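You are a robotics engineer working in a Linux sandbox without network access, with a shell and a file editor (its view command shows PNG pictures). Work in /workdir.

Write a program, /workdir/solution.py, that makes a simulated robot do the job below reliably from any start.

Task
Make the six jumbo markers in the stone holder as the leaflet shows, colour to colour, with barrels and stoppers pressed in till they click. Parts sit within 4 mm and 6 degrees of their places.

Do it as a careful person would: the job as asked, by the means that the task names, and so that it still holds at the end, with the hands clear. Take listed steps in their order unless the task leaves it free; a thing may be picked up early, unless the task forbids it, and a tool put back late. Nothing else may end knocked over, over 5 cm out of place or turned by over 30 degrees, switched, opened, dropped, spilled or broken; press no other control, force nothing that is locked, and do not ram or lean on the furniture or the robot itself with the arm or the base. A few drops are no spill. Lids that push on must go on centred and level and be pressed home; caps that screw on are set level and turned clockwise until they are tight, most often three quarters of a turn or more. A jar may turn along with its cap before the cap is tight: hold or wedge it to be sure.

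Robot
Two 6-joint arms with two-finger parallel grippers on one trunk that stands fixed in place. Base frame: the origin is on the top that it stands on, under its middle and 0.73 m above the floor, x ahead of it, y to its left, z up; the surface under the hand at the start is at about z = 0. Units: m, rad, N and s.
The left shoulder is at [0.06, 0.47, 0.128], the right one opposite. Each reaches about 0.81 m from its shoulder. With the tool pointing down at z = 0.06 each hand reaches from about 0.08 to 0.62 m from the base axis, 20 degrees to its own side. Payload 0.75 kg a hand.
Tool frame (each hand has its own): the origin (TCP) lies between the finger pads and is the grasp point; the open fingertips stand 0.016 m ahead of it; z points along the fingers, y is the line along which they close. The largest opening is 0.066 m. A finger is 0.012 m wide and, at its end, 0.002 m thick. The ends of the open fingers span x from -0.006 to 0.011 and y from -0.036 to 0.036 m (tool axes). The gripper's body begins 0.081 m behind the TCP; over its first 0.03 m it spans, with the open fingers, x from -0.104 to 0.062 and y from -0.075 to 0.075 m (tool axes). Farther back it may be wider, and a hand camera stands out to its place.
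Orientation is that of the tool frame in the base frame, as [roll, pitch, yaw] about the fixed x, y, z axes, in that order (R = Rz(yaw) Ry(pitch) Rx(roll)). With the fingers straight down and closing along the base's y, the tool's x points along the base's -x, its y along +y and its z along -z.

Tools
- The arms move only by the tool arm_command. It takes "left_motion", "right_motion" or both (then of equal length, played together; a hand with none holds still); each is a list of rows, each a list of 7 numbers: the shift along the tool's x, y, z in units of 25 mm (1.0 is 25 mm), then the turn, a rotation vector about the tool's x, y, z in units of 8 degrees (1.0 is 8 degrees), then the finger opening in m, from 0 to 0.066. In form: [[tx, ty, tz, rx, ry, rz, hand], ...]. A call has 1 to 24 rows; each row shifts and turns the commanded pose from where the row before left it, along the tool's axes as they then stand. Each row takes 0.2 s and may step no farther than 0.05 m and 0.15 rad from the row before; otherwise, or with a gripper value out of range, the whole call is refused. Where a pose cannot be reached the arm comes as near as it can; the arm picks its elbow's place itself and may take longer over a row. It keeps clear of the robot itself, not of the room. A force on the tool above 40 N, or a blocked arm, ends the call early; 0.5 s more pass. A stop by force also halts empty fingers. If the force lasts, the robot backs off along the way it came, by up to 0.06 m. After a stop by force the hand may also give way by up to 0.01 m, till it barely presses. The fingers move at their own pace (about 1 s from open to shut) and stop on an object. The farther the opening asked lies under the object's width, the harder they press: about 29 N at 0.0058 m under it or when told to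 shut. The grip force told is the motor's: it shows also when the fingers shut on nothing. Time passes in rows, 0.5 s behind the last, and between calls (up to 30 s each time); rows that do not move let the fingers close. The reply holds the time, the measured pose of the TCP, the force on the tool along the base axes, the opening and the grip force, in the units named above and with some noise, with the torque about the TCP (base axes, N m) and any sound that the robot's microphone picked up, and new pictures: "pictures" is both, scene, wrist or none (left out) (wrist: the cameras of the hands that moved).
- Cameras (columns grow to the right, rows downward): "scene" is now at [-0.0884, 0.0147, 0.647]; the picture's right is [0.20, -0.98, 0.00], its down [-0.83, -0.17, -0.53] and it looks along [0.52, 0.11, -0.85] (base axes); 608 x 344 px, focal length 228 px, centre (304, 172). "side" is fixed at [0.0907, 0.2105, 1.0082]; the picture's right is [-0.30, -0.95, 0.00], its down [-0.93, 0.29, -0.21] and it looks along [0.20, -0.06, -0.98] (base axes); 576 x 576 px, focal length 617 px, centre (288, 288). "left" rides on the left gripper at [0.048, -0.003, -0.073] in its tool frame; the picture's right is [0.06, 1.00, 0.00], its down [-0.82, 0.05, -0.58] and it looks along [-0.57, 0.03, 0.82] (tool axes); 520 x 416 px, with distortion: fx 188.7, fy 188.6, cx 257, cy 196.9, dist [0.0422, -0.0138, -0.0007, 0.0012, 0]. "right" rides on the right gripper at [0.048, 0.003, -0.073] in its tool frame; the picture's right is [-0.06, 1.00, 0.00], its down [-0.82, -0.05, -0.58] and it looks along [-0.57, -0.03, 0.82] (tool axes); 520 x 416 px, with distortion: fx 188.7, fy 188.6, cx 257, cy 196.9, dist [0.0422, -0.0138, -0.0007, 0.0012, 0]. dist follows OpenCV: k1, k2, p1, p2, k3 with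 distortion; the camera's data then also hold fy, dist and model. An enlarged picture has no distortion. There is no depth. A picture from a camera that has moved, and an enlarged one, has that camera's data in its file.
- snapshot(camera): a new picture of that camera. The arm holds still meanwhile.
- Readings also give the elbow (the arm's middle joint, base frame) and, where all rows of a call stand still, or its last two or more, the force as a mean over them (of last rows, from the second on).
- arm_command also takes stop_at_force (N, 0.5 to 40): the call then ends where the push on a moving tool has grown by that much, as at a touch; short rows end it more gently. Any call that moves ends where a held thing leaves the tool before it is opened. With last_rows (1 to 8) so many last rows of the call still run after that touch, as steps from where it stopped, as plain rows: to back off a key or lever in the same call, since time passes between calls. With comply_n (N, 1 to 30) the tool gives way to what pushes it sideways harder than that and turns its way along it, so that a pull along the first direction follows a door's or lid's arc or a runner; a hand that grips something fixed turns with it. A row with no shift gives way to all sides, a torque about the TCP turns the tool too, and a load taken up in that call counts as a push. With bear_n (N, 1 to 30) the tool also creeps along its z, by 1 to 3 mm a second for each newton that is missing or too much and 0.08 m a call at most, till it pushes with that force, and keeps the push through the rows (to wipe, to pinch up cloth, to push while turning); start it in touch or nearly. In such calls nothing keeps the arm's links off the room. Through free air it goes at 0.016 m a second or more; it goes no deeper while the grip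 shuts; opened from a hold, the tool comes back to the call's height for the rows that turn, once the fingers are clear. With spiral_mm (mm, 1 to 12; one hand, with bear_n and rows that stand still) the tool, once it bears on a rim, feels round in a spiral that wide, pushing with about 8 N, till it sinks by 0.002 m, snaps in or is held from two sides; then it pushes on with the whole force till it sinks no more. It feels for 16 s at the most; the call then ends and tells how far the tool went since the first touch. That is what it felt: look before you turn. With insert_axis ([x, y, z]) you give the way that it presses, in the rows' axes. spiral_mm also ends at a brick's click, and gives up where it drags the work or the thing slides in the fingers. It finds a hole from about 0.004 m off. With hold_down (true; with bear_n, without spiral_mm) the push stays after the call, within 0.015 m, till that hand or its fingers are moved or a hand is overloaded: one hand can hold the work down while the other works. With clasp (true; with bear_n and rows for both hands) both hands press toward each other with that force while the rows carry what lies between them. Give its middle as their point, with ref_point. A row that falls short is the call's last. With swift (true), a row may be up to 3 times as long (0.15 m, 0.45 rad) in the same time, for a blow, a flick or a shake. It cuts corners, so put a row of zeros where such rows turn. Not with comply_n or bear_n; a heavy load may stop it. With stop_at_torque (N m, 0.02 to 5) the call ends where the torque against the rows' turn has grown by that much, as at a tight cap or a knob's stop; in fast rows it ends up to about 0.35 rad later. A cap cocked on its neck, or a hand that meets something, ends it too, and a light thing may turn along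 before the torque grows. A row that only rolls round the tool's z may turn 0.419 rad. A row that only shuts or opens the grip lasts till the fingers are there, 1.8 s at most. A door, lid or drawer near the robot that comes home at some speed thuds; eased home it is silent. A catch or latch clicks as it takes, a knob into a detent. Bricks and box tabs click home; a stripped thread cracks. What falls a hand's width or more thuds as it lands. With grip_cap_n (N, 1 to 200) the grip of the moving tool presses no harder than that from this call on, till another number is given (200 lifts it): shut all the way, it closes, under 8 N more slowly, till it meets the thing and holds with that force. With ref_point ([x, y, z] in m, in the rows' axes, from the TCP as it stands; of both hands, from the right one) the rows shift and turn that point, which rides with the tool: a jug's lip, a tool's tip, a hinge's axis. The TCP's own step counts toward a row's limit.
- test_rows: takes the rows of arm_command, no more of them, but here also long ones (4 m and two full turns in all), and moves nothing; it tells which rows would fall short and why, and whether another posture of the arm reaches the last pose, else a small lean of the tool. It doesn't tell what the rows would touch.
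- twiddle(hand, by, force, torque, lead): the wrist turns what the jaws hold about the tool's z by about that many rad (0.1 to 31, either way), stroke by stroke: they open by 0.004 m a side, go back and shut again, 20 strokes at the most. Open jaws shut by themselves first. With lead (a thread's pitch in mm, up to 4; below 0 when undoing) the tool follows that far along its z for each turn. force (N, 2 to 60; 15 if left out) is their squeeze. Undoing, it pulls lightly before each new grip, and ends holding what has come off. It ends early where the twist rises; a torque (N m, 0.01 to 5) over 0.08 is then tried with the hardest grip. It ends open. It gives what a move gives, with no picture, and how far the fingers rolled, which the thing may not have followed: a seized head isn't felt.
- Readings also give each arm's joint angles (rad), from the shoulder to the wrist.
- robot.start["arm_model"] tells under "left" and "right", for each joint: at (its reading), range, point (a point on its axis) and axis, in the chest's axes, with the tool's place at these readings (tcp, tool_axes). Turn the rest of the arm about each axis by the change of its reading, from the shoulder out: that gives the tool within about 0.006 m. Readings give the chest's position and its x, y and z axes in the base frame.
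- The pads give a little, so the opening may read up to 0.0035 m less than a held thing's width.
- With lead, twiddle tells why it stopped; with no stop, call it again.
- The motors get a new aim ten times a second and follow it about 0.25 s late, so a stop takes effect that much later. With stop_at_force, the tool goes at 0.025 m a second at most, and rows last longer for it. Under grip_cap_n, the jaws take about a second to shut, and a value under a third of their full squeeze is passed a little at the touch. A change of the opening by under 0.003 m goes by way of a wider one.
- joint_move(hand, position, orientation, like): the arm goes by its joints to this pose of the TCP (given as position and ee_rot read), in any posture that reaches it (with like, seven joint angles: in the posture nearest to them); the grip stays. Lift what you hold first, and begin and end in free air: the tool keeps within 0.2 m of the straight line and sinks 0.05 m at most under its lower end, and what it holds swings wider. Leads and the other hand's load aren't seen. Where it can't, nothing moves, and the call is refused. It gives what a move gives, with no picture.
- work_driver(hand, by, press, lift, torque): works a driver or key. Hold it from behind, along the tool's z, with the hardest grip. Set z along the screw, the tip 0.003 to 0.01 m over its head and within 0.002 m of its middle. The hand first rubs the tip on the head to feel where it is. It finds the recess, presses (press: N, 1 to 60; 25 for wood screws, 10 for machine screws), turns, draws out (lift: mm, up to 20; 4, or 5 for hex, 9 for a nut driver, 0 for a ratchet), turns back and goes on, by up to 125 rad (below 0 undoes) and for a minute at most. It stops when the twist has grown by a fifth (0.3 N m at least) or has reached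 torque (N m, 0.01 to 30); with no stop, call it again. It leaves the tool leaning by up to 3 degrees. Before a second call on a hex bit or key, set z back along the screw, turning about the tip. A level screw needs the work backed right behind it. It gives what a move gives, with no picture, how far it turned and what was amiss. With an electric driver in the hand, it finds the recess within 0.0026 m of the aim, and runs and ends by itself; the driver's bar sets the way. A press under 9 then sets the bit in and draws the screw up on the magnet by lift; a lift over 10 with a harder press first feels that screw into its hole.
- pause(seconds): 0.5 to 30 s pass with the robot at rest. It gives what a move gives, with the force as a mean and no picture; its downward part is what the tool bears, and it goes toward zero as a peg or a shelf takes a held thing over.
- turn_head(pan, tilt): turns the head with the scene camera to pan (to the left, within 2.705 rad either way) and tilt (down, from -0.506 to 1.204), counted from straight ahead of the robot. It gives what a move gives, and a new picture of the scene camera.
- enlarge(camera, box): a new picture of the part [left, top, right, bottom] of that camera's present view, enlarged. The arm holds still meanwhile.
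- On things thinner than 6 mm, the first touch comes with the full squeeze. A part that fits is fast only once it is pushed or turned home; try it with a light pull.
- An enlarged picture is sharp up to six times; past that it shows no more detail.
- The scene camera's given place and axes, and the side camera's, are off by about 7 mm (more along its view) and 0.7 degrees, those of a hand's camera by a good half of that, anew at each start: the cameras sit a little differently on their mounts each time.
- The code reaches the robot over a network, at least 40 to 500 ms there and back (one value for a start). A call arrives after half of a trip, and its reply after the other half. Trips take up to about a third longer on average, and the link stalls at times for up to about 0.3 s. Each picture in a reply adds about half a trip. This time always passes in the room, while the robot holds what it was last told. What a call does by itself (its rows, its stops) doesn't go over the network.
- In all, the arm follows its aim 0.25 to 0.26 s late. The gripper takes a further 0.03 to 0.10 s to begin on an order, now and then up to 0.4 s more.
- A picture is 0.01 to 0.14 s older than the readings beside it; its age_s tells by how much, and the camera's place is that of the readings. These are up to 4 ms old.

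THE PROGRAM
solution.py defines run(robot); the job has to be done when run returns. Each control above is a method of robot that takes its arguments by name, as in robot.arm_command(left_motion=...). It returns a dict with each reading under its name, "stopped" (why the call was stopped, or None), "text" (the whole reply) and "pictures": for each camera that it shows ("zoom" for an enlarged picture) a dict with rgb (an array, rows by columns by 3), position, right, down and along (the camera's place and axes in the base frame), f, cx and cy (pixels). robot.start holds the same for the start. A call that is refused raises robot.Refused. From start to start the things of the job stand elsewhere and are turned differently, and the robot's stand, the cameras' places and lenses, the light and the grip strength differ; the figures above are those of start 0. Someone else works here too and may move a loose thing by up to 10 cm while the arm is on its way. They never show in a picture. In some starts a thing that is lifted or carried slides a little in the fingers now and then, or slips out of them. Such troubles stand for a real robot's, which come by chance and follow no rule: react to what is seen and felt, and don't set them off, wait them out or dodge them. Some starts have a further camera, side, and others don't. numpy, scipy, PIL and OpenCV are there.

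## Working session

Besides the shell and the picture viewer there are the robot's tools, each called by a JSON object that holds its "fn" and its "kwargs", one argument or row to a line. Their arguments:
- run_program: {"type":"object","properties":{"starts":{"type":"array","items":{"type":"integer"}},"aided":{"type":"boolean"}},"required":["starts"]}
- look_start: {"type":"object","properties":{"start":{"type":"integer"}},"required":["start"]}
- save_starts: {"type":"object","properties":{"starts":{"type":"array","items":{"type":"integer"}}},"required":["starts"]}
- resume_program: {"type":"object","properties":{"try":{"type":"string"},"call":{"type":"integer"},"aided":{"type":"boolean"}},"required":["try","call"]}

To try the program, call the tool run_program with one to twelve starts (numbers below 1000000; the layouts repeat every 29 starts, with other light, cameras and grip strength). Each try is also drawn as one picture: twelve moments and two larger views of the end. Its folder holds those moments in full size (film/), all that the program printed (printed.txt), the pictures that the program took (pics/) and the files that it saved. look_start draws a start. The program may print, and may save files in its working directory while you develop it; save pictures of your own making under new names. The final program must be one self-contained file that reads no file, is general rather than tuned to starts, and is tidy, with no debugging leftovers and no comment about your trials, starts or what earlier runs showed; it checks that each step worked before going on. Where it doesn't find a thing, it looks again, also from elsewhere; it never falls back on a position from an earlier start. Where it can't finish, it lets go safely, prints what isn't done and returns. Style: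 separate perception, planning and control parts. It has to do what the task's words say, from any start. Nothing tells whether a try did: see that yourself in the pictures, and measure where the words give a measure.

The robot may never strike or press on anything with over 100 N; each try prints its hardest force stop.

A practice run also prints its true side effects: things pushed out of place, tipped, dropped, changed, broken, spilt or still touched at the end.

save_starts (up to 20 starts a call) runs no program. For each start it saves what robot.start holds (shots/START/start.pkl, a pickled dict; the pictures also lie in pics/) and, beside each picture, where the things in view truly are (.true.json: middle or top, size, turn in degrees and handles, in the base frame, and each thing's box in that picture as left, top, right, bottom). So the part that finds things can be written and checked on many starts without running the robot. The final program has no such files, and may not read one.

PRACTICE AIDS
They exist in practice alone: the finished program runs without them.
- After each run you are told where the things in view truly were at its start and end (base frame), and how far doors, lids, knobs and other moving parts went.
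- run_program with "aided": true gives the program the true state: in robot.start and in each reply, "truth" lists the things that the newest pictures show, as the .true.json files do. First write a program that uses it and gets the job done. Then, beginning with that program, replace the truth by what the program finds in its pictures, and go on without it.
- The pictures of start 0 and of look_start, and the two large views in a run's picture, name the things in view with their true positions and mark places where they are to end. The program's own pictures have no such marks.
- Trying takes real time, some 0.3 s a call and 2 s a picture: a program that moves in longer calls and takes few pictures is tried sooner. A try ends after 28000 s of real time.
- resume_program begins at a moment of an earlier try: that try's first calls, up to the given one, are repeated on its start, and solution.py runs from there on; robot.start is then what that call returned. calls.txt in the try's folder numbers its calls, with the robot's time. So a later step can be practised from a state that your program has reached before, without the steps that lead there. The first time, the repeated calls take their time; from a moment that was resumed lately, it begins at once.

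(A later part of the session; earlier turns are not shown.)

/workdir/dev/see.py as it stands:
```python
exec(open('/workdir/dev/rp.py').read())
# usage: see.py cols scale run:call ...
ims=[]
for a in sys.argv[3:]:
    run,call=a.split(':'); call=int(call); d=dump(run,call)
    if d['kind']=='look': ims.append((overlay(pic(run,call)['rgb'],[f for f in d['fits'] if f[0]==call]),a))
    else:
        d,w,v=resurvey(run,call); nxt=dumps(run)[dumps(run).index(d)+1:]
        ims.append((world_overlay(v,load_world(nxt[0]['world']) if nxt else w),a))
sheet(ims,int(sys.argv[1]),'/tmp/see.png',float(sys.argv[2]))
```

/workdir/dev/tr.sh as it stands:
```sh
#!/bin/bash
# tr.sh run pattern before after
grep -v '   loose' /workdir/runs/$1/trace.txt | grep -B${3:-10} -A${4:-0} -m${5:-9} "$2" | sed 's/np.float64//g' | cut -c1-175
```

View /tmp/see.png

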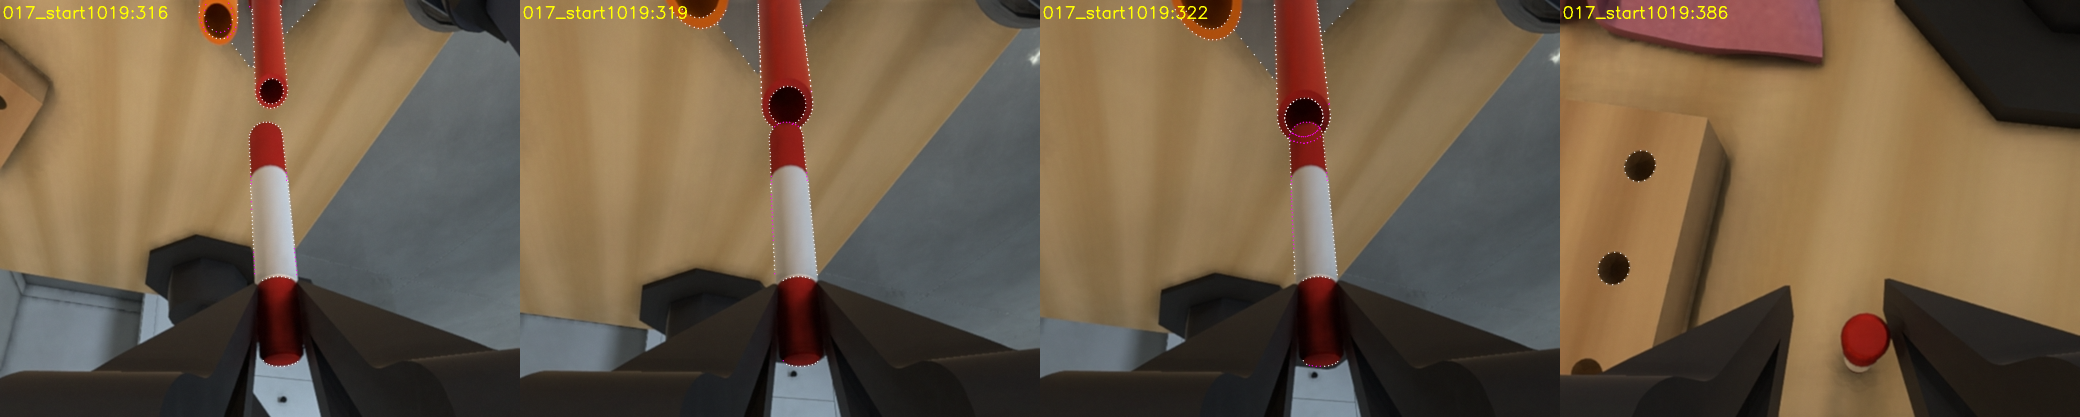

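```bash
cd /workdir; for s in 1020 1021 1023 1027 1030; do echo "== $s"; grep -v "   loose" runs/017_start$s/trace.txt | grep -B1 -E "TROUBLE the (holder|barrel rack|core rack)" | grep locate | cut -c1-120; done; for s in 1020 1026 1027; do echo == $s; dev/tr.sh 017_start$s "heard: pop" 7 3 | grep -v -E "held|locate|offset"| cut -c1-150; done
```

```text
== 1020
    locate barrel rack 375 0.96 [-3.28  1.14  1.57] [ 3.43 -8.15 -0.18]
    locate holder 275 0.95 [-18.58  -2.73   2.05] [ 0.06 -9.82  1.04]
    locate barrel rack 371 0.97 [0.09 0.66 4.21] [ 5.38 -8.63  0.21]
    locate holder 309 0.93 [-20.58  -7.13   1.08] [ 2.1  -9.66  1.46]
    locate barrel rack 135 0.99 [1.53 0.03 3.41] [ 6.43 -6.68  0.1 ]
    locate holder 249 0.86 [-19.61  -8.61   1.25] [ 3.72 -9.34  1.77]
    locate barrel rack 201 1.0 [1.85 5.37 2.53] [ 5.46 -7.23 -0.04]
== 1021
    locate holder 25 0.42 [-3.84  4.59 17.06] [-0.49  0.21 -0.27]
    locate holder 26 0.4 [-2.34  3.26 10.64] [ 0.27  0.03 -0.21]
== 1023
    locate holder 46 0.6 [-2.11  0.86  0.89] [ 0.12 -0.25  0.03]
    locate holder 47 0.66 [ -9.36 -11.74  -5.72] [ 5.09 -2.93  0.11]
    locate holder 266 0.98 [-11.87   2.19 -10.7 ] [-3.38  2.02 -0.45]
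== 1027
    locate holder 31 0.09 [-36.23 -15.19 -20.25] [-5.75 -3.54 -2.86]
    locate holder 28 0.08 [-33.26 -34.39 -13.84] [-3.5  -1.98 -1.05]
    locate holder 24 0.07 [-23.68 -37.54  -8.13] [-2.27  1.88 -2.87]
    locate holder 22 0.06 [-23.51 -36.97 -11.82] [-1.87  0.56 -2.35]
    locate holder 19 0.06 [-15.58 -35.93 -18.82] [ 0.12  0.63 -1.27]
    locate holder 25 0.07 [-24.48 -38.67  -7.47] [-2.39  1.29 -2.68]
    locate holder 31 0.08 [-15.51 -41.59 -12.69] [-1.33  1.37 -0.7 ]
    locate holder 36 0.09 [-13.63 -39.95 -15.03] [-1.15  1.85 -0.99]
== 1030
    locate core rack 180 0.92 [8.33 1.68 3.19] [ 8.67 -2.59 -0.76]
    locate holder 734 0.95 [  1.81 -11.54   2.03] [-3.5   9.31  1.17]
== 1020
  depth 3.0 push 0.8 tip [-0.15 -0.22 -2.96] top [-0.14 -0.16 -2.96]
      [l #679 t=924.8 n=1 p=[104.9 211.9 158.6] e=[ 1.84 -0.09  3.49] a=0.8 f=[-0.2  0.2  3.5] w=17.6]  
  depth 5.8 push 1.0 tip [ 0.05 -0.12 -5.76] top [ 0.06 -0.06 -5.76]
      [l #680 t=925.6 n=1 p=[105.5 211.  156.6] e=[ 2.46 -1.11  4.49] a=0.9 f=[-0.2 -2.4  6.5] w=17.6]  
  depth 7.7 push 4.0 tip [ 0.68 -1.09 -7.75] top [ 0.67 -0.97 -7.75]
      [l #681 t=926.5 n=1 p=[105.7 210.4 155.7] e=[ 3.24 -2.75  6.57] a=1.6 f=[ 0.  -0.1 11. ] w=17.7]  heard: snap
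  depth 8.6 push 8.5 tip [ 0.96 -1.94 -8.61] top [ 0.87 -1.62 -8.61]
      [l #682 t=927.3 n=1 p=[106.2 210.6 155.9] e=[0.5 0.2 2.2] a=1.1 f=[-2.   2.   2.6] w=17.7]  heard: pop
      [l #683 t=928.4 n=1 p=[107.6 211.  154. ] e=[1.9 0.6 0.3] a=0.8 f=[-0.8  2.5 -0.7] w=33.9]  heard: snap
      [l #684 t=929.2 n=1 p=[108.  212.7 191.9] e=[ 2.3   2.3  -6.02] a=0.8 f=[ 1.  -1.9 -3.7] w=33.9]  
  LOOK #685 left span 0.012
== 1026
  depth 8.3 push 10.3 tip [ 0.7   1.13 -8.32] top [ 0.74  0.94 -8.32]
      [r #706 t=791.2 n=1 p=[217.9  21.6 159. ] e=[ 2.49  2.92 16.09] a=2.4 f=[-1.  -2.1 12.5] w=17.6]  
  depth 8.3 push 10.3 tip [ 0.61  0.34 -8.33] top [ 0.63  0.23 -8.33]
      [r #707 t=792.0 n=1 p=[217.8  21.4 159. ] e=[ 2.96  2.97 19.03] a=2.7 f=[-0.5 -3.1 13.7] w=17.6]  
  depth 8.3 push 11.5 tip [ 0.54  0.07 -8.34] top [ 0.54  0.01 -8.34]
      [r #708 t=792.9 n=1 p=[217.7  21.5 158.5] e=[ 3.37  3.09 21.48] a=3.0 f=[-0.9 -2.4 16.2] w=17.9]  heard: snap
  depth 8.8 push 14.0 tip [ 0.53  0.13 -8.84] top [ 0.47  0.1  -8.84]
      [r #709 t=793.7 n=1 p=[217.7  21.5 158.5] e=[0. 0. 2.] a=0.9 f=[0.7 3.5 6.4] w=17.9]  heard: pop
      [r #710 t=795.6 n=1 p=[217.4  21.8 158.8] e=[-0.3  0.3  2.3] a=0.9 f=[-0.4 -0.3 -0.6] w=33.7]  
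      [r #711 t=796.5 n=1 p=[217.1  19.9 182.6] e=[ -0.6   -1.6  -16.34] a=1.9 f=[ 0.7  0.5 -3.6] w=33.7]  
  LOOK #712 right span 0.012
== 1027
  depth 6.6 push 0.7 tip [ 0.9  -0.22 -6.63] top [ 0.9  -0.15 -6.63]
      [l #912 t=1514.0 n=1 p=[136.4 151.2 158.2] e=[ 0.15 -2.32  6.86] a=1.1 f=[-0.4 -1.3  7.1] w=17.8]  
  depth 7.2 push 4.6 tip [ 0.93 -1.13 -7.22] top [ 0.91 -0.97 -7.22]
      [l #913 t=1515.2 n=1 p=[136.6 150.7 157.9] e=[ 1.17 -3.75  9.53] a=1.7 f=[-0.4  0.6  9.3] w=17.8]  
  depth 7.5 push 6.8 tip [ 1.32 -1.75 -7.5 ] top [ 1.16 -1.5  -7.5 ]
      [l #914 t=1516.3 n=1 p=[135.8 150.4 157.5] e=[ 1.47 -5.52 12.04] a=2.3 f=[-0.2 -0.3 13.2] w=17.8]  heard: snap
  depth 7.9 push 10.7 tip [ 0.36 -2.13 -7.89] top [ 0.31 -1.82 -7.9 ]
      [l #915 t=1517.6 n=1 p=[135.4 151.8 158.1] e=[-0.4  1.4  2.6] a=0.9 f=[0.3 3.7 1.6] w=17.8]  heard: pop
      [l #916 t=1519.0 n=1 p=[134.4 151.7 156.4] e=[-1.4  1.3  0.9] a=0.7 f=[-0.6  1.8  0.6] w=33.3]  
      [l #917 t=1520.2 n=1 p=[133.9 151.6 191.6] e=[-1.9   1.2  -6.34] a=1.0 f=[-0.8 -0.7 -3.2] w=33.3]  
  LOOK #918 left span 0.012
```

```bash
cd /workdir; grep -c "heard: pop" runs/016_start*/trace.txt; L=""; for s in 1021 1023 1027; do for c in $(grep -v "   loose" runs/017_start$s/trace.txt | grep -B4 -E "TROUBLE the holder" | grep LOOK | awk '{print substr($2,2)}' | head -3); do L="$L 017_start$s:$c"; done; done; echo $L; python3 dev/see.py 4 0.45 $L; dev/tr.sh 017_start1027 "TROUBLE the holder" 12 0 2 | grep -v found | cut -c1-140
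```

```text
runs/016_start0/trace.txt:0
runs/016_start1/trace.txt:0
runs/016_start2/trace.txt:0
runs/016_start3/trace.txt:0
017_start1021:626 017_start1021:639 017_start1023:318 017_start1023:328 017_start1023:597 017_start1027:305 017_start1027:315 017_start1027:325
      [r #300 t=463.1 n=1 p=[ 354.1 -145.7   69.6] e=[ 1.44 -0.03  5.26] a=0.5 f=[-0.7 -0.8  3.1] w=26.8]  
  lowered 0 [0.79 0.65 0.28]
      [r #301 t=464.8 n=1 p=[ 354.4 -144.8   69.6] e=[1.74 0.87 5.26] a=0.7 f=[0.  1.  2.1] w=10.4]  
  took red ink core [-26.14  -0.45 -10.13] 48.96573117893977 [-0.75 -0.   -0.66]
      [r #302 t=466.4 n=3 p=[ 351.3 -148.3  101.8] e=[-1.36 -2.63 -7.54] a=1.0 f=[ 0.7  0.  -3.4] w=10.4]  
PUT red ink core right 2.4 final
      [r #303 t=468.5 n=5 p=[ 351.1 -151.9  244.4] e=[-0.2  -3.6  -6.48] a=0.6 f=[ 0.  -0.2 -3.8] w=10.4]  
      [r #304 t=473.0 n=17 p=[308.3 126.3 249. ] e=[ 0.68 -2.08 -1.91] a=0.8 f=[-2.5 -7.4 -1.7] w=10.4]  
  LOOK #305 right span 0.04
    held kept red ink core 76 0.78 [-26.51  -0.01 -10.64] 48.59 [37.24  0.29 45.58]
    held moved red ink core 76 0.78 [-26.59  -0.03 -10.52] 48.68 [37.25  0.29 45.6 ]
    locate holder 31 0.09 [-36.23 -15.19 -20.25] [-5.75 -3.54 -2.86]
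TROUBLE the holder is not where it was
--
PUT red ink core right 2.2 final
      [r #313 t=498.5 n=21 p=[306.  126.4 264.8] e=[-1.7  -1.96 -3.18] a=0.8 f=[-3.1 -9.  -2. ] w=10.4]  
      [r #314 t=499.7 n=1 p=[307.  127.6 245.9] e=[-0.7  -0.76 -4.52] a=0.8 f=[3.  5.1 2.4] w=10.4]  
  LOOK #315 right span 0.04
    held kept red ink core 79 0.81 [-26.51   0.03 -10.63] 48.64 [37.29  0.18 45.54]
    held moved red ink core 79 0.81 [-26.41   0.06 -10.78] 48.53 [37.28  0.18 45.51]
    locate holder 28 0.08 [-33.26 -34.39 -13.84] [-3.5  -1.98 -1.05]
TROUBLE the holder is not where it was
```

View /tmp/see.png

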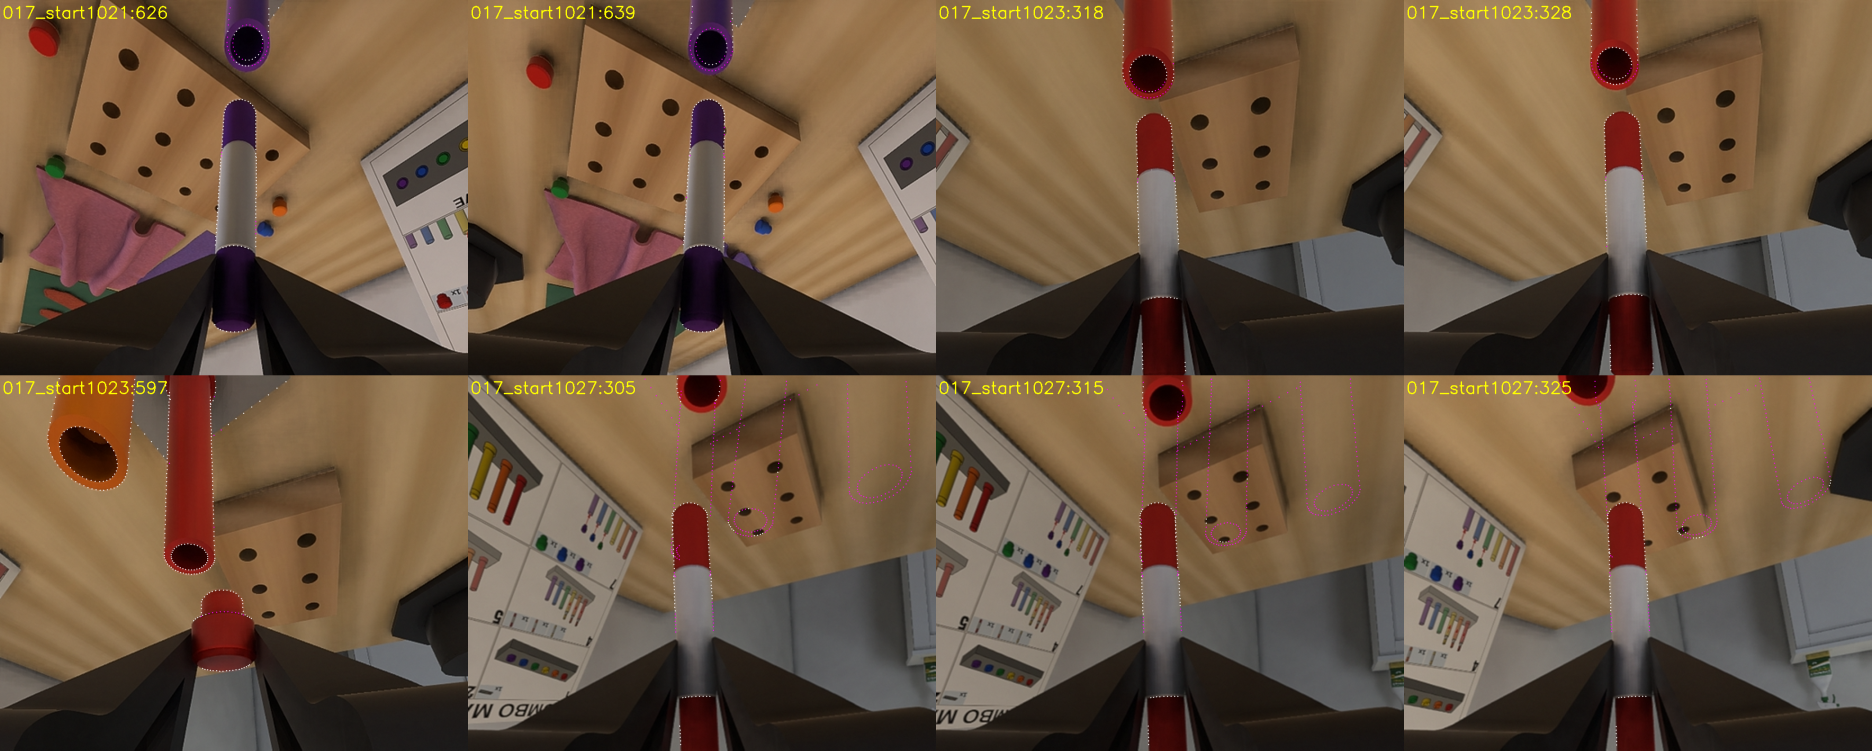

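```bash
cd /workdir
for s in 1021 1024 1026 1029 1030; do echo "== $s"; grep -v "   loose" runs/017_start$s/trace.txt | awk '/^(TAKE|PUT)/{t=$0} /LOOK/{l=$2} {a=b;b=c;c=$0} /TROUBLE.*met some/{print substr(t,1,75), l; print substr(a,1,100); print substr(b,1,100)}' | head -12; done
```

```text
== 1021
PUT red stopper left 0.1 [0.15 0.14 0.02] #726
      [l #729 t=932.6 n=1 p=[164.  137.   23.2] e=[ 2.29 -1.71  6.62] a=0.6 f=[ 0.1 -0.4  7.2] w=17.
      [l #730 t=933.5 n=1 p=[163.9 136.9  23.1] e=[ 2.2  -1.68  8.52] a=0.6 f=[ 0.2  0.2 11.7] w=17.
PUT red stopper left 0.1 [0.15 0.14 0.02] #748
      [l #750 t=965.2 n=1 p=[164.4 136.9  23.1] e=[ 3.48 -2.74  5.54] a=0.8 f=[ 0.9 -1.   3.7] w=17.
      [l #751 t=966.2 n=1 p=[164.4 136.9  23. ] e=[ 3.59 -2.61  7.44] a=0.8 f=[ 0.7 -1.1 11.6] w=17.
PUT red stopper left 0.1 [0.15 0.14 0.02] #770
      [l #772 t=1000.1 n=1 p=[164.  136.2  23.7] e=[ 3.39 -1.59  5.85] a=0.8 f=[-0.8 -1.2  2.3] w=17
      [l #773 t=1001.0 n=1 p=[163.6 136.1  22.8] e=[ 2.94 -1.89  6.95] a=0.8 f=[ 0.4 -1.6 10. ] w=17
PUT red stopper left 0.1 [0.15 0.14 0.02] #791
      [l #793 t=1032.7 n=1 p=[164.6 137.   23.2] e=[ 4.55 -1.3   5.17] a=0.4 f=[ 2.3 -3.5  7.3] w=17
      [l #794 t=1033.6 n=1 p=[164.5 137.1  23.1] e=[ 4.73 -1.05  7.07] a=0.4 f=[ 1.5 -2.9 11. ] w=17
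== 1024
PUT purple stopper right 1.1 [ 0.11 -0.1   0.01] #813
      [r #816 t=1019.9 n=1 p=[ 109.7 -105.6   22.3] e=[3.85 4.09 7.55] a=1.3 f=[-0.6 -2.1  6.5] w=17
      [r #817 t=1020.9 n=1 p=[ 109.8 -105.4   22.2] e=[4.8  4.78 9.45] a=1.6 f=[-0.6 -1.3 10.2] w=17
== 1026
TAKE blue stopper right 1.7 [ 0.33 -0.24  0.02] [-0. -0.  1.] #725
    measure blue stopper 64 1.0 [ 0.07 -0.52 -0.31] [-0.  0.  1.]
      [r #726 t=815.0 n=1 p=[ 319.8 -250.8   39.5] e=[ 2.61 -0.52  9.35] a=1.2 f=[-7.1 -7.8 19.2] w=
== 1029
PUT purple stopper right 0.9 [0.29 0.01 0.01] #944
      [r #947 t=1387.4 n=1 p=[278.5  12.8  17.9] e=[1.58 4.2  9.87] a=0.9 f=[-0.6 -0.4  6.3] w=17.7]
      [r #948 t=1388.5 n=1 p=[278.5  13.1  17.4] e=[ 1.97  4.79 11.37] a=1.2 f=[-0.2  3.   8.5] w=17
PUT purple stopper right 0.6 [ 0.13 -0.15  0.01] #967
      [r #969 t=1424.4 n=1 p=[ 120.4 -144.8   17.1] e=[2.52 3.79 5.32] a=1.1 f=[0.9 2.6 4.4] w=17.7]
      [r #970 t=1425.5 n=1 p=[ 120.4 -144.7   17.1] e=[2.73 4.05 7.32] a=1.1 f=[ 0.6  2.  10.2] w=17
PUT purple stopper right 0.6 [ 0.13 -0.15  0.01] #988
      [r #990 t=1458.5 n=1 p=[ 120.5 -145.    16.9] e=[1.69 3.34 4.78] a=0.9 f=[0.  2.5 5.5] w=17.7]
      [r #991 t=1459.6 n=1 p=[ 120.5 -145.    16.9] e=[1.84 3.38 6.78] a=0.9 f=[0.6 1.1 8.9] w=17.7]
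PUT purple stopper right 0.6 [ 0.13 -0.15  0.01] #1009
      [r #1011 t=1493.2 n=1 p=[ 120.2 -145.    16.8] e=[3.3  2.62 5.31] a=1.1 f=[1.3 1.4 2.3] w=17.7
      [r #1012 t=1494.3 n=1 p=[ 120.2 -145.    16.6] e=[3.32 2.67 7.11] a=1.1 f=[1.5 2.6 9.9] w=17.7
== 1030
PUT orange stopper left 0.0 [0.13 0.09 0.02] #733
      [l #734 t=828.6 n=1 p=[140.3  90.4  31.6] e=[ 3.84 -2.18  3.98] a=1.0 f=[ 0.3 -0.7  2.8] w=17.
      [l #735 t=829.3 n=1 p=[140.   91.3  29.5] e=[ 3.7  -2.54  4.33] a=1.0 f=[ 0.9 -6.4  8.7] w=17.
PUT orange stopper left 0.0 [0.13 0.09 0.02] #753
      [l #756 t=858.4 n=1 p=[141.7  89.6  31.6] e=[ 2.55 -1.78  6.66] a=0.7 f=[ 0.7 -2.3  7.8] w=17.
      [l #757 t=859.1 n=1 p=[142.4  88.9  30.4] e=[ 3.35 -2.88  7.46] a=1.0 f=[ 2.2 -5.1 10.5] w=17.
```

```bash
cd /workdir; ls; ls src dev runs | head -150; wc -l src/*.py
```

```text
__pycache__
dev
old
pics
runs
shots
solution.py
src
start0
dev:
an1.py
an2.py
an3.py
an4.py
an5.py
an6.py
an7.py
an8.py
an9.py
base.py
bench.py
build.sh
cal_c.png
cal_s.png
col.py
col2.py
crops.py
dbg.py
feas.py
g1.png
g2.png
g3.png
g4.png
hand0.py
kin.py
load.py
m1.png
m2.png
mont.py
rp.py
see.py
see2.py
sub.py
sv.py
tr.sh
tsurvey.py
vis0.py
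x1.py
x2.py
x3.py

runs:
003_start8
004_start0
005_start0
006_start0
007_start0
008_start0
008_start5
009_start0
010_start0
011_start0
012_start0
013_start1
013_start13
013_start18
013_start19
013_start2
013_start8
014_start0
014_start1
014_start10
014_start11
014_start12
014_start14
014_start3
014_start4
014_start5
014_start6
014_start7
014_start9
015_start0
016_start0
016_start1
016_start2
016_start3
017_start1019
017_start1020
017_start1021
017_start1022
017_start1023
017_start1024
017_start1025
017_start1026
017_start1027
017_start1028
017_start1029
017_start1030

src:
a_geom.py
b_model.py
c_vision.py
d1_survey.py
d2_eye.py
e_plan.py
f_arm.py
g_hand.py
h_job.py
   96 src/a_geom.py
  207 src/b_model.py
  372 src/c_vision.py
  231 src/d1_survey.py
  157 src/d2_eye.py
  328 src/e_plan.py
  117 src/f_arm.py
  266 src/g_hand.py
  128 src/h_job.py
 1902 total
```

```bash
cd /workdir; cat src/a_geom.py src/b_model.py
```

```text
"""Make six jumbo markers in the stone holder: all barrels, then the ink cores, then the stoppers.

Perception finds the things with the head's camera and measures them closely with the hands' cameras.
Planning chooses the arm, the grasp and the way. Control moves the arms and checks each step.
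"""
from contextlib import suppress
from dataclasses import dataclass

import cv2
import numpy as np
from scipy.optimize import linear_sum_assignment
from scipy.spatial.transform import Rotation

# ======================================================================================
# Geometry
# ======================================================================================

UP = np.array([0.0, 0.0, 1.0])
LEVEL = np.array([1.0, 1.0, 0.0])
norm = np.linalg.norm


def unit(v):
    return v / np.maximum(norm(v, axis=-1, keepdims=True), 1e-12)


def turn(rotvec):
    """The rotation matrix of a rotation vector, or of each of many."""
    return Rotation.from_rotvec(rotvec).as_matrix()


def rotvec_of(matrix):
    return Rotation.from_matrix(matrix).as_rotvec()


def angle_between(a, b):
    return np.arctan2(norm(np.cross(a, b)), a @ b)


def turn_onto(a, b):
    """The smallest rotation that takes direction a to direction b."""
    return turn(unit(np.cross(a, b)) * angle_between(a, b))


def attitude(axis):
    """A rotation with this z axis and a level y axis."""
    heading, tilt = np.arctan2(axis[1], axis[0]), np.arctan2(norm(axis[:2]), axis[2])
    return Rotation.from_euler("ZY", [heading, tilt]).as_matrix()


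def lattice(*spans_and_steps):
    """Grid points about the origin, with a (span, step) for each dimension."""
    axes = [np.arange(-round(span / step), round(span / step) + 1) * step for span, step in spans_and_steps]
    return np.stack(np.meshgrid(*axes, indexing="ij"), -1).reshape(-1, len(axes))


class Pose:
    """A rigid transform, or a stack of them: position p and rotation R."""

    def __init__(self, p=(0.0, 0.0, 0.0), R=None):
        self.p = np.array(p, float)
        self.R = np.eye(3) if R is None else np.array(R, float)

    def __matmul__(self, other):
        return Pose(self(other.p), self.R @ other.R)

    def __call__(self, points):
        return np.einsum("...ij,...j->...i", self.R, points) + self.p

    def __getitem__(self, which):
        return Pose(self.p[which], self.R[which])

    def inverse(self):
        back = Pose(R=self.R.swapaxes(-1, -2))
        return Pose(-back(self.p), back.R)

    def shifted(self, shift):
        p = self.p + shift
        return Pose(p, np.broadcast_to(self.R, p.shape + (3,)))

    def turned(self, R, about):
        return Pose(about + R @ (self.p - about), R @ self.R)

    @property
    def axis(self):
        return self.R[..., 2]

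    @property
    def yaw(self):
        return np.arctan2(self.R[1, 0], self.R[0, 0])


def on_table(x, y, yaw=0.0):
    return Pose((x, y, 0.0), turn(UP * yaw))


# ======================================================================================
# The things of the job
# ======================================================================================

COLOURS = ("red", "orange", "yellow", "green", "blue", "purple")
DARK, PALE = 6, 7  # kinds of outline beside the six paints: darker inside, greyer inside
OWN = -1           # stands for the paint of the part itself

TIP = 0.016                                # how far the fingertips stand ahead of the grip's origin
PINCH = np.array([0.0, 0.0, TIP - 0.004])  # where the pads meet a part's axis, in the grip's frame


class Trouble(Exception):
    """A step did not go as planned."""


@dataclass(frozen=True)
class Piece:
    """A convex solid of revolution: (radius, height) corners from the top down."""
    corners: tuple
    look: int = OWN
    ends: tuple = (True, True)  # whether its top and bottom rims show as outlines


@dataclass(frozen=True)
class Shape:
    """A part's form and how it is handled. Heights are counted from its top."""
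    name: str
    length: float
    radius: float
    pieces: tuple
    bore: float = 0.0
    pinches: tuple = (0.0,)  # how far under its top the fingers may take it, the best first
    entry: float = 0.0       # how deep its tip is led into the part below
    clicks: bool = False

    @property
    def tip(self):
        return -self.length * UP


CAP = Shape("cap", 0.012, 0.0119, (Piece(((0.0119, 0.0), (0.0119, -0.012))),), bore=0.0069)
BARREL = Shape("barrel", 0.130, 0.0095, (
    Piece(((0.0095, 0.0), (0.0095, -0.100))),
    Piece(((0.0061, -0.100), (0.0061, -0.112), (0.0035, -0.123)), PALE, (False, False))),
    bore=0.0069, pinches=(0.016, 0.055), entry=0.030, clicks=True)
CORE = Shape("ink core", 0.085, 0.006, (
    Piece(((0.0045, 0.0), (0.0059, -0.0016), (0.0059, -0.022))),
    Piece(((0.0061, -0.022), (0.0061, -0.063)), PALE, (False, False)),
    Piece(((0.0059, -0.063), (0.0059, -0.0834), (0.0045, -0.085)))),
    pinches=(0.016, 0.034), entry=0.036)
STOPPER = Shape("stopper", 0.021, 0.0095, (
    Piece(((0.008, 0.0), (0.0095, -0.0015), (0.0095, -0.012))),
    Piece(((0.0064, -0.012), (0.0064, -0.0196), (0.0053, -0.021)), OWN, (False, True))),
    pinches=(0.005,), entry=0.009, clicks=True)

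GOES_INTO = {BARREL: CAP, CORE: BARREL, STOPPER: BARREL}
FITTED_TOP = {CAP: 0.041, BARREL: 0.141, CORE: 0.130, STOPPER: 0.153}
RACKED_TOP = {BARREL: 0.136, CORE: 0.089}
FOOT = 0.015  # a part leans about a point so deep in its hole


@dataclass(eq=False)
class Block:
    """The holder or a rack: a box on the table with a grid of holes in its top."""
    name: str
    size: tuple
    holes: np.ndarray
    hole_radius: float
    rim: float   # the height at which its parts come out of their holes
    play: float  # how far they tend to lean
    pose: Pose = None

    def hole(self, index, height=None):
        return self.pose(np.r_[self.holes[index], self.size[2] if height is None else height])

    def covers(self, points, margin=0.0):
        return (abs(self.pose.inverse()(points)[..., :2]) < np.array(self.size[:2]) / 2 + margin).all(-1)

    def leaning(self, points):
        """How points on its parts move when each of them leans, about x and then about y."""
        levers = points[:, None] - self.pose(np.c_[self.holes, np.full(len(self.holes), self.rim - FOOT)])
        levers *= ((norm(levers * LEVEL, axis=2) < 0.016) & (levers[..., 2] > FOOT + 0.0005))[..., None]
        return self.play * np.hstack([np.cross(axis, levers) for axis in np.eye(3)[:2]]).swapaxes(1, 2)


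@dataclass(eq=False)
class Part:
    """A cap, barrel, core or stopper. Its pose is that of its top, with z up along it."""
    shape: Shape
    colour: int
    block: Block = None   # the block that it stands in; without one, local is in the world's frame
    hole: int = None
    local: Pose = None    # None while it is held, is inside its barrel or has not been found
    fitted: bool = False
    not_at: tuple = ()    # spots where a close look has not found it
    last_seen: tuple = (0.25, 0.0, 0.0)

    @property
    def name(self):
        return f"{COLOURS[self.colour]} {self.shape.name}"

    @property
    def pose(self):
        return self.block.pose @ self.local if self.block else self.local

    @property
    def upright(self):
        return abs(self.pose.axis[2]) > 0.9

    def put(self, pose, block=None, hole=None):
        self.block, self.hole = block, hole
        self.local = block.pose.inverse() @ pose if block else pose

    def lose(self, spot):
        self.put(None)
        self.fitted, self.last_seen = False, spot

    def stand_in(self, block, hole, top):
        self.block, self.hole, self.local = block, hole, Pose(np.r_[block.holes[hole], top])


@dataclass
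class Seat:
    """A place to set a part: its pose when the fingers let go, and how deep it is then in a hole."""
    pose: Pose
    depth: float = 0.0
    block: Block = None
    hole: int = None
    host: Part = None     # the cap or barrel that it goes into


def grid(columns, rows, pitch):
    return np.array([((i - (columns - 1) / 2) * pitch, (j - (rows - 1) / 2) * pitch)
                     for j in range(rows) for i in range(columns)])


def resting(shape, spot, axis):
    """The pose of a part that stands or lies with its middle over this spot of a level surface."""
    height = shape.length / 2 if abs(axis[2]) > 0.5 else shape.radius
    return Pose(spot + height * UP + shape.length / 2 * axis, attitude(axis))


def level_directions(count):
    angles = np.arange(count) * 2 * np.pi / count
    return np.c_[np.cos(angles), np.sin(angles), np.zeros(count)]


class World:
    """What is known of where everything is, in the frame in which the head's camera sees it."""

    def __init__(self):
        self.holder = Block("holder", (0.27, 0.08, 0.029), grid(6, 1, 0.042), 0.0, FITTED_TOP[CAP], 0.015)
        self.racks = {CORE: Block("core rack", (0.150, 0.196, 0.026), grid(3, 4, 0.048), 0.0074, 0.026, 0.015),
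                      BARREL: Block("barrel rack", (0.150, 0.098, 0.036), grid(3, 2, 0.048), 0.0074, 0.036, 0.006)}
        self.parts = {(shape, colour): Part(shape, colour, fitted=shape is CAP)
                      for shape in (CAP, BARREL, CORE, STOPPER) for colour in range(6)}
        self.leaflet = None                 # the two ends of its foot
        self.bare_spots = np.zeros((0, 3))  # where the table shows with nothing on it

    def blocks(self):
        return [block for block in (self.holder, *self.racks.values()) if block.pose]

    def located(self):
        return [part for part in self.parts.values() if part.local]

    def with_parts(self, block):
        return [block] + [part for part in self.located() if part.block is block]

    def free_holes(self, block):
        taken = {part.hole for part in self.located() if part.block is block}
        return [i for i in range(len(block.holes)) if i not in taken]

    def behind_leaflet(self, points):
        if self.leaflet is None:
            return np.zeros(points.shape[:-1], bool)
        left, right = self.leaflet
        along = (points - right) @ (left - right) / norm(left - right) ** 2
        return (abs(along - 0.5) < 0.53) & ((points - right) @ unit(np.cross(left - right, UP)) > 0.02)

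    def host(self, part):
        return self.parts[GOES_INTO[part.shape], part.colour]

    def is_due(self, part):
        """Whether a part has yet to be fitted and all before it in its marker has been."""
        before = self.parts[CORE, part.colour] if part.shape is STOPPER else self.host(part)
        return before.fitted and not part.fitted

    def in_seat(self, part):
        """Whether a part stands with its tip in its own cap or barrel."""
        tip = part.pose(part.shape.tip) - self.host(part).pose.p
        return part.upright and norm(tip * LEVEL) < 0.007 and -part.shape.entry - 0.005 < tip[2] < 0.002

    def final_seat(self, part):
        host, shape = self.host(part), part.shape
        return Seat(host.pose.shifted((shape.length - shape.entry) * host.pose.axis),
                    shape.entry, self.holder, part.colour, host)

    def rack_seats(self, part):
        rack = self.racks.get(part.shape)
        if not rack or not rack.pose:
            return []
        top = RACKED_TOP[part.shape] + 0.003
        return [Seat(Pose(rack.hole(i, top)), rack.size[2] + part.shape.length - top, rack, i)
                for i in self.free_holes(rack)]
```

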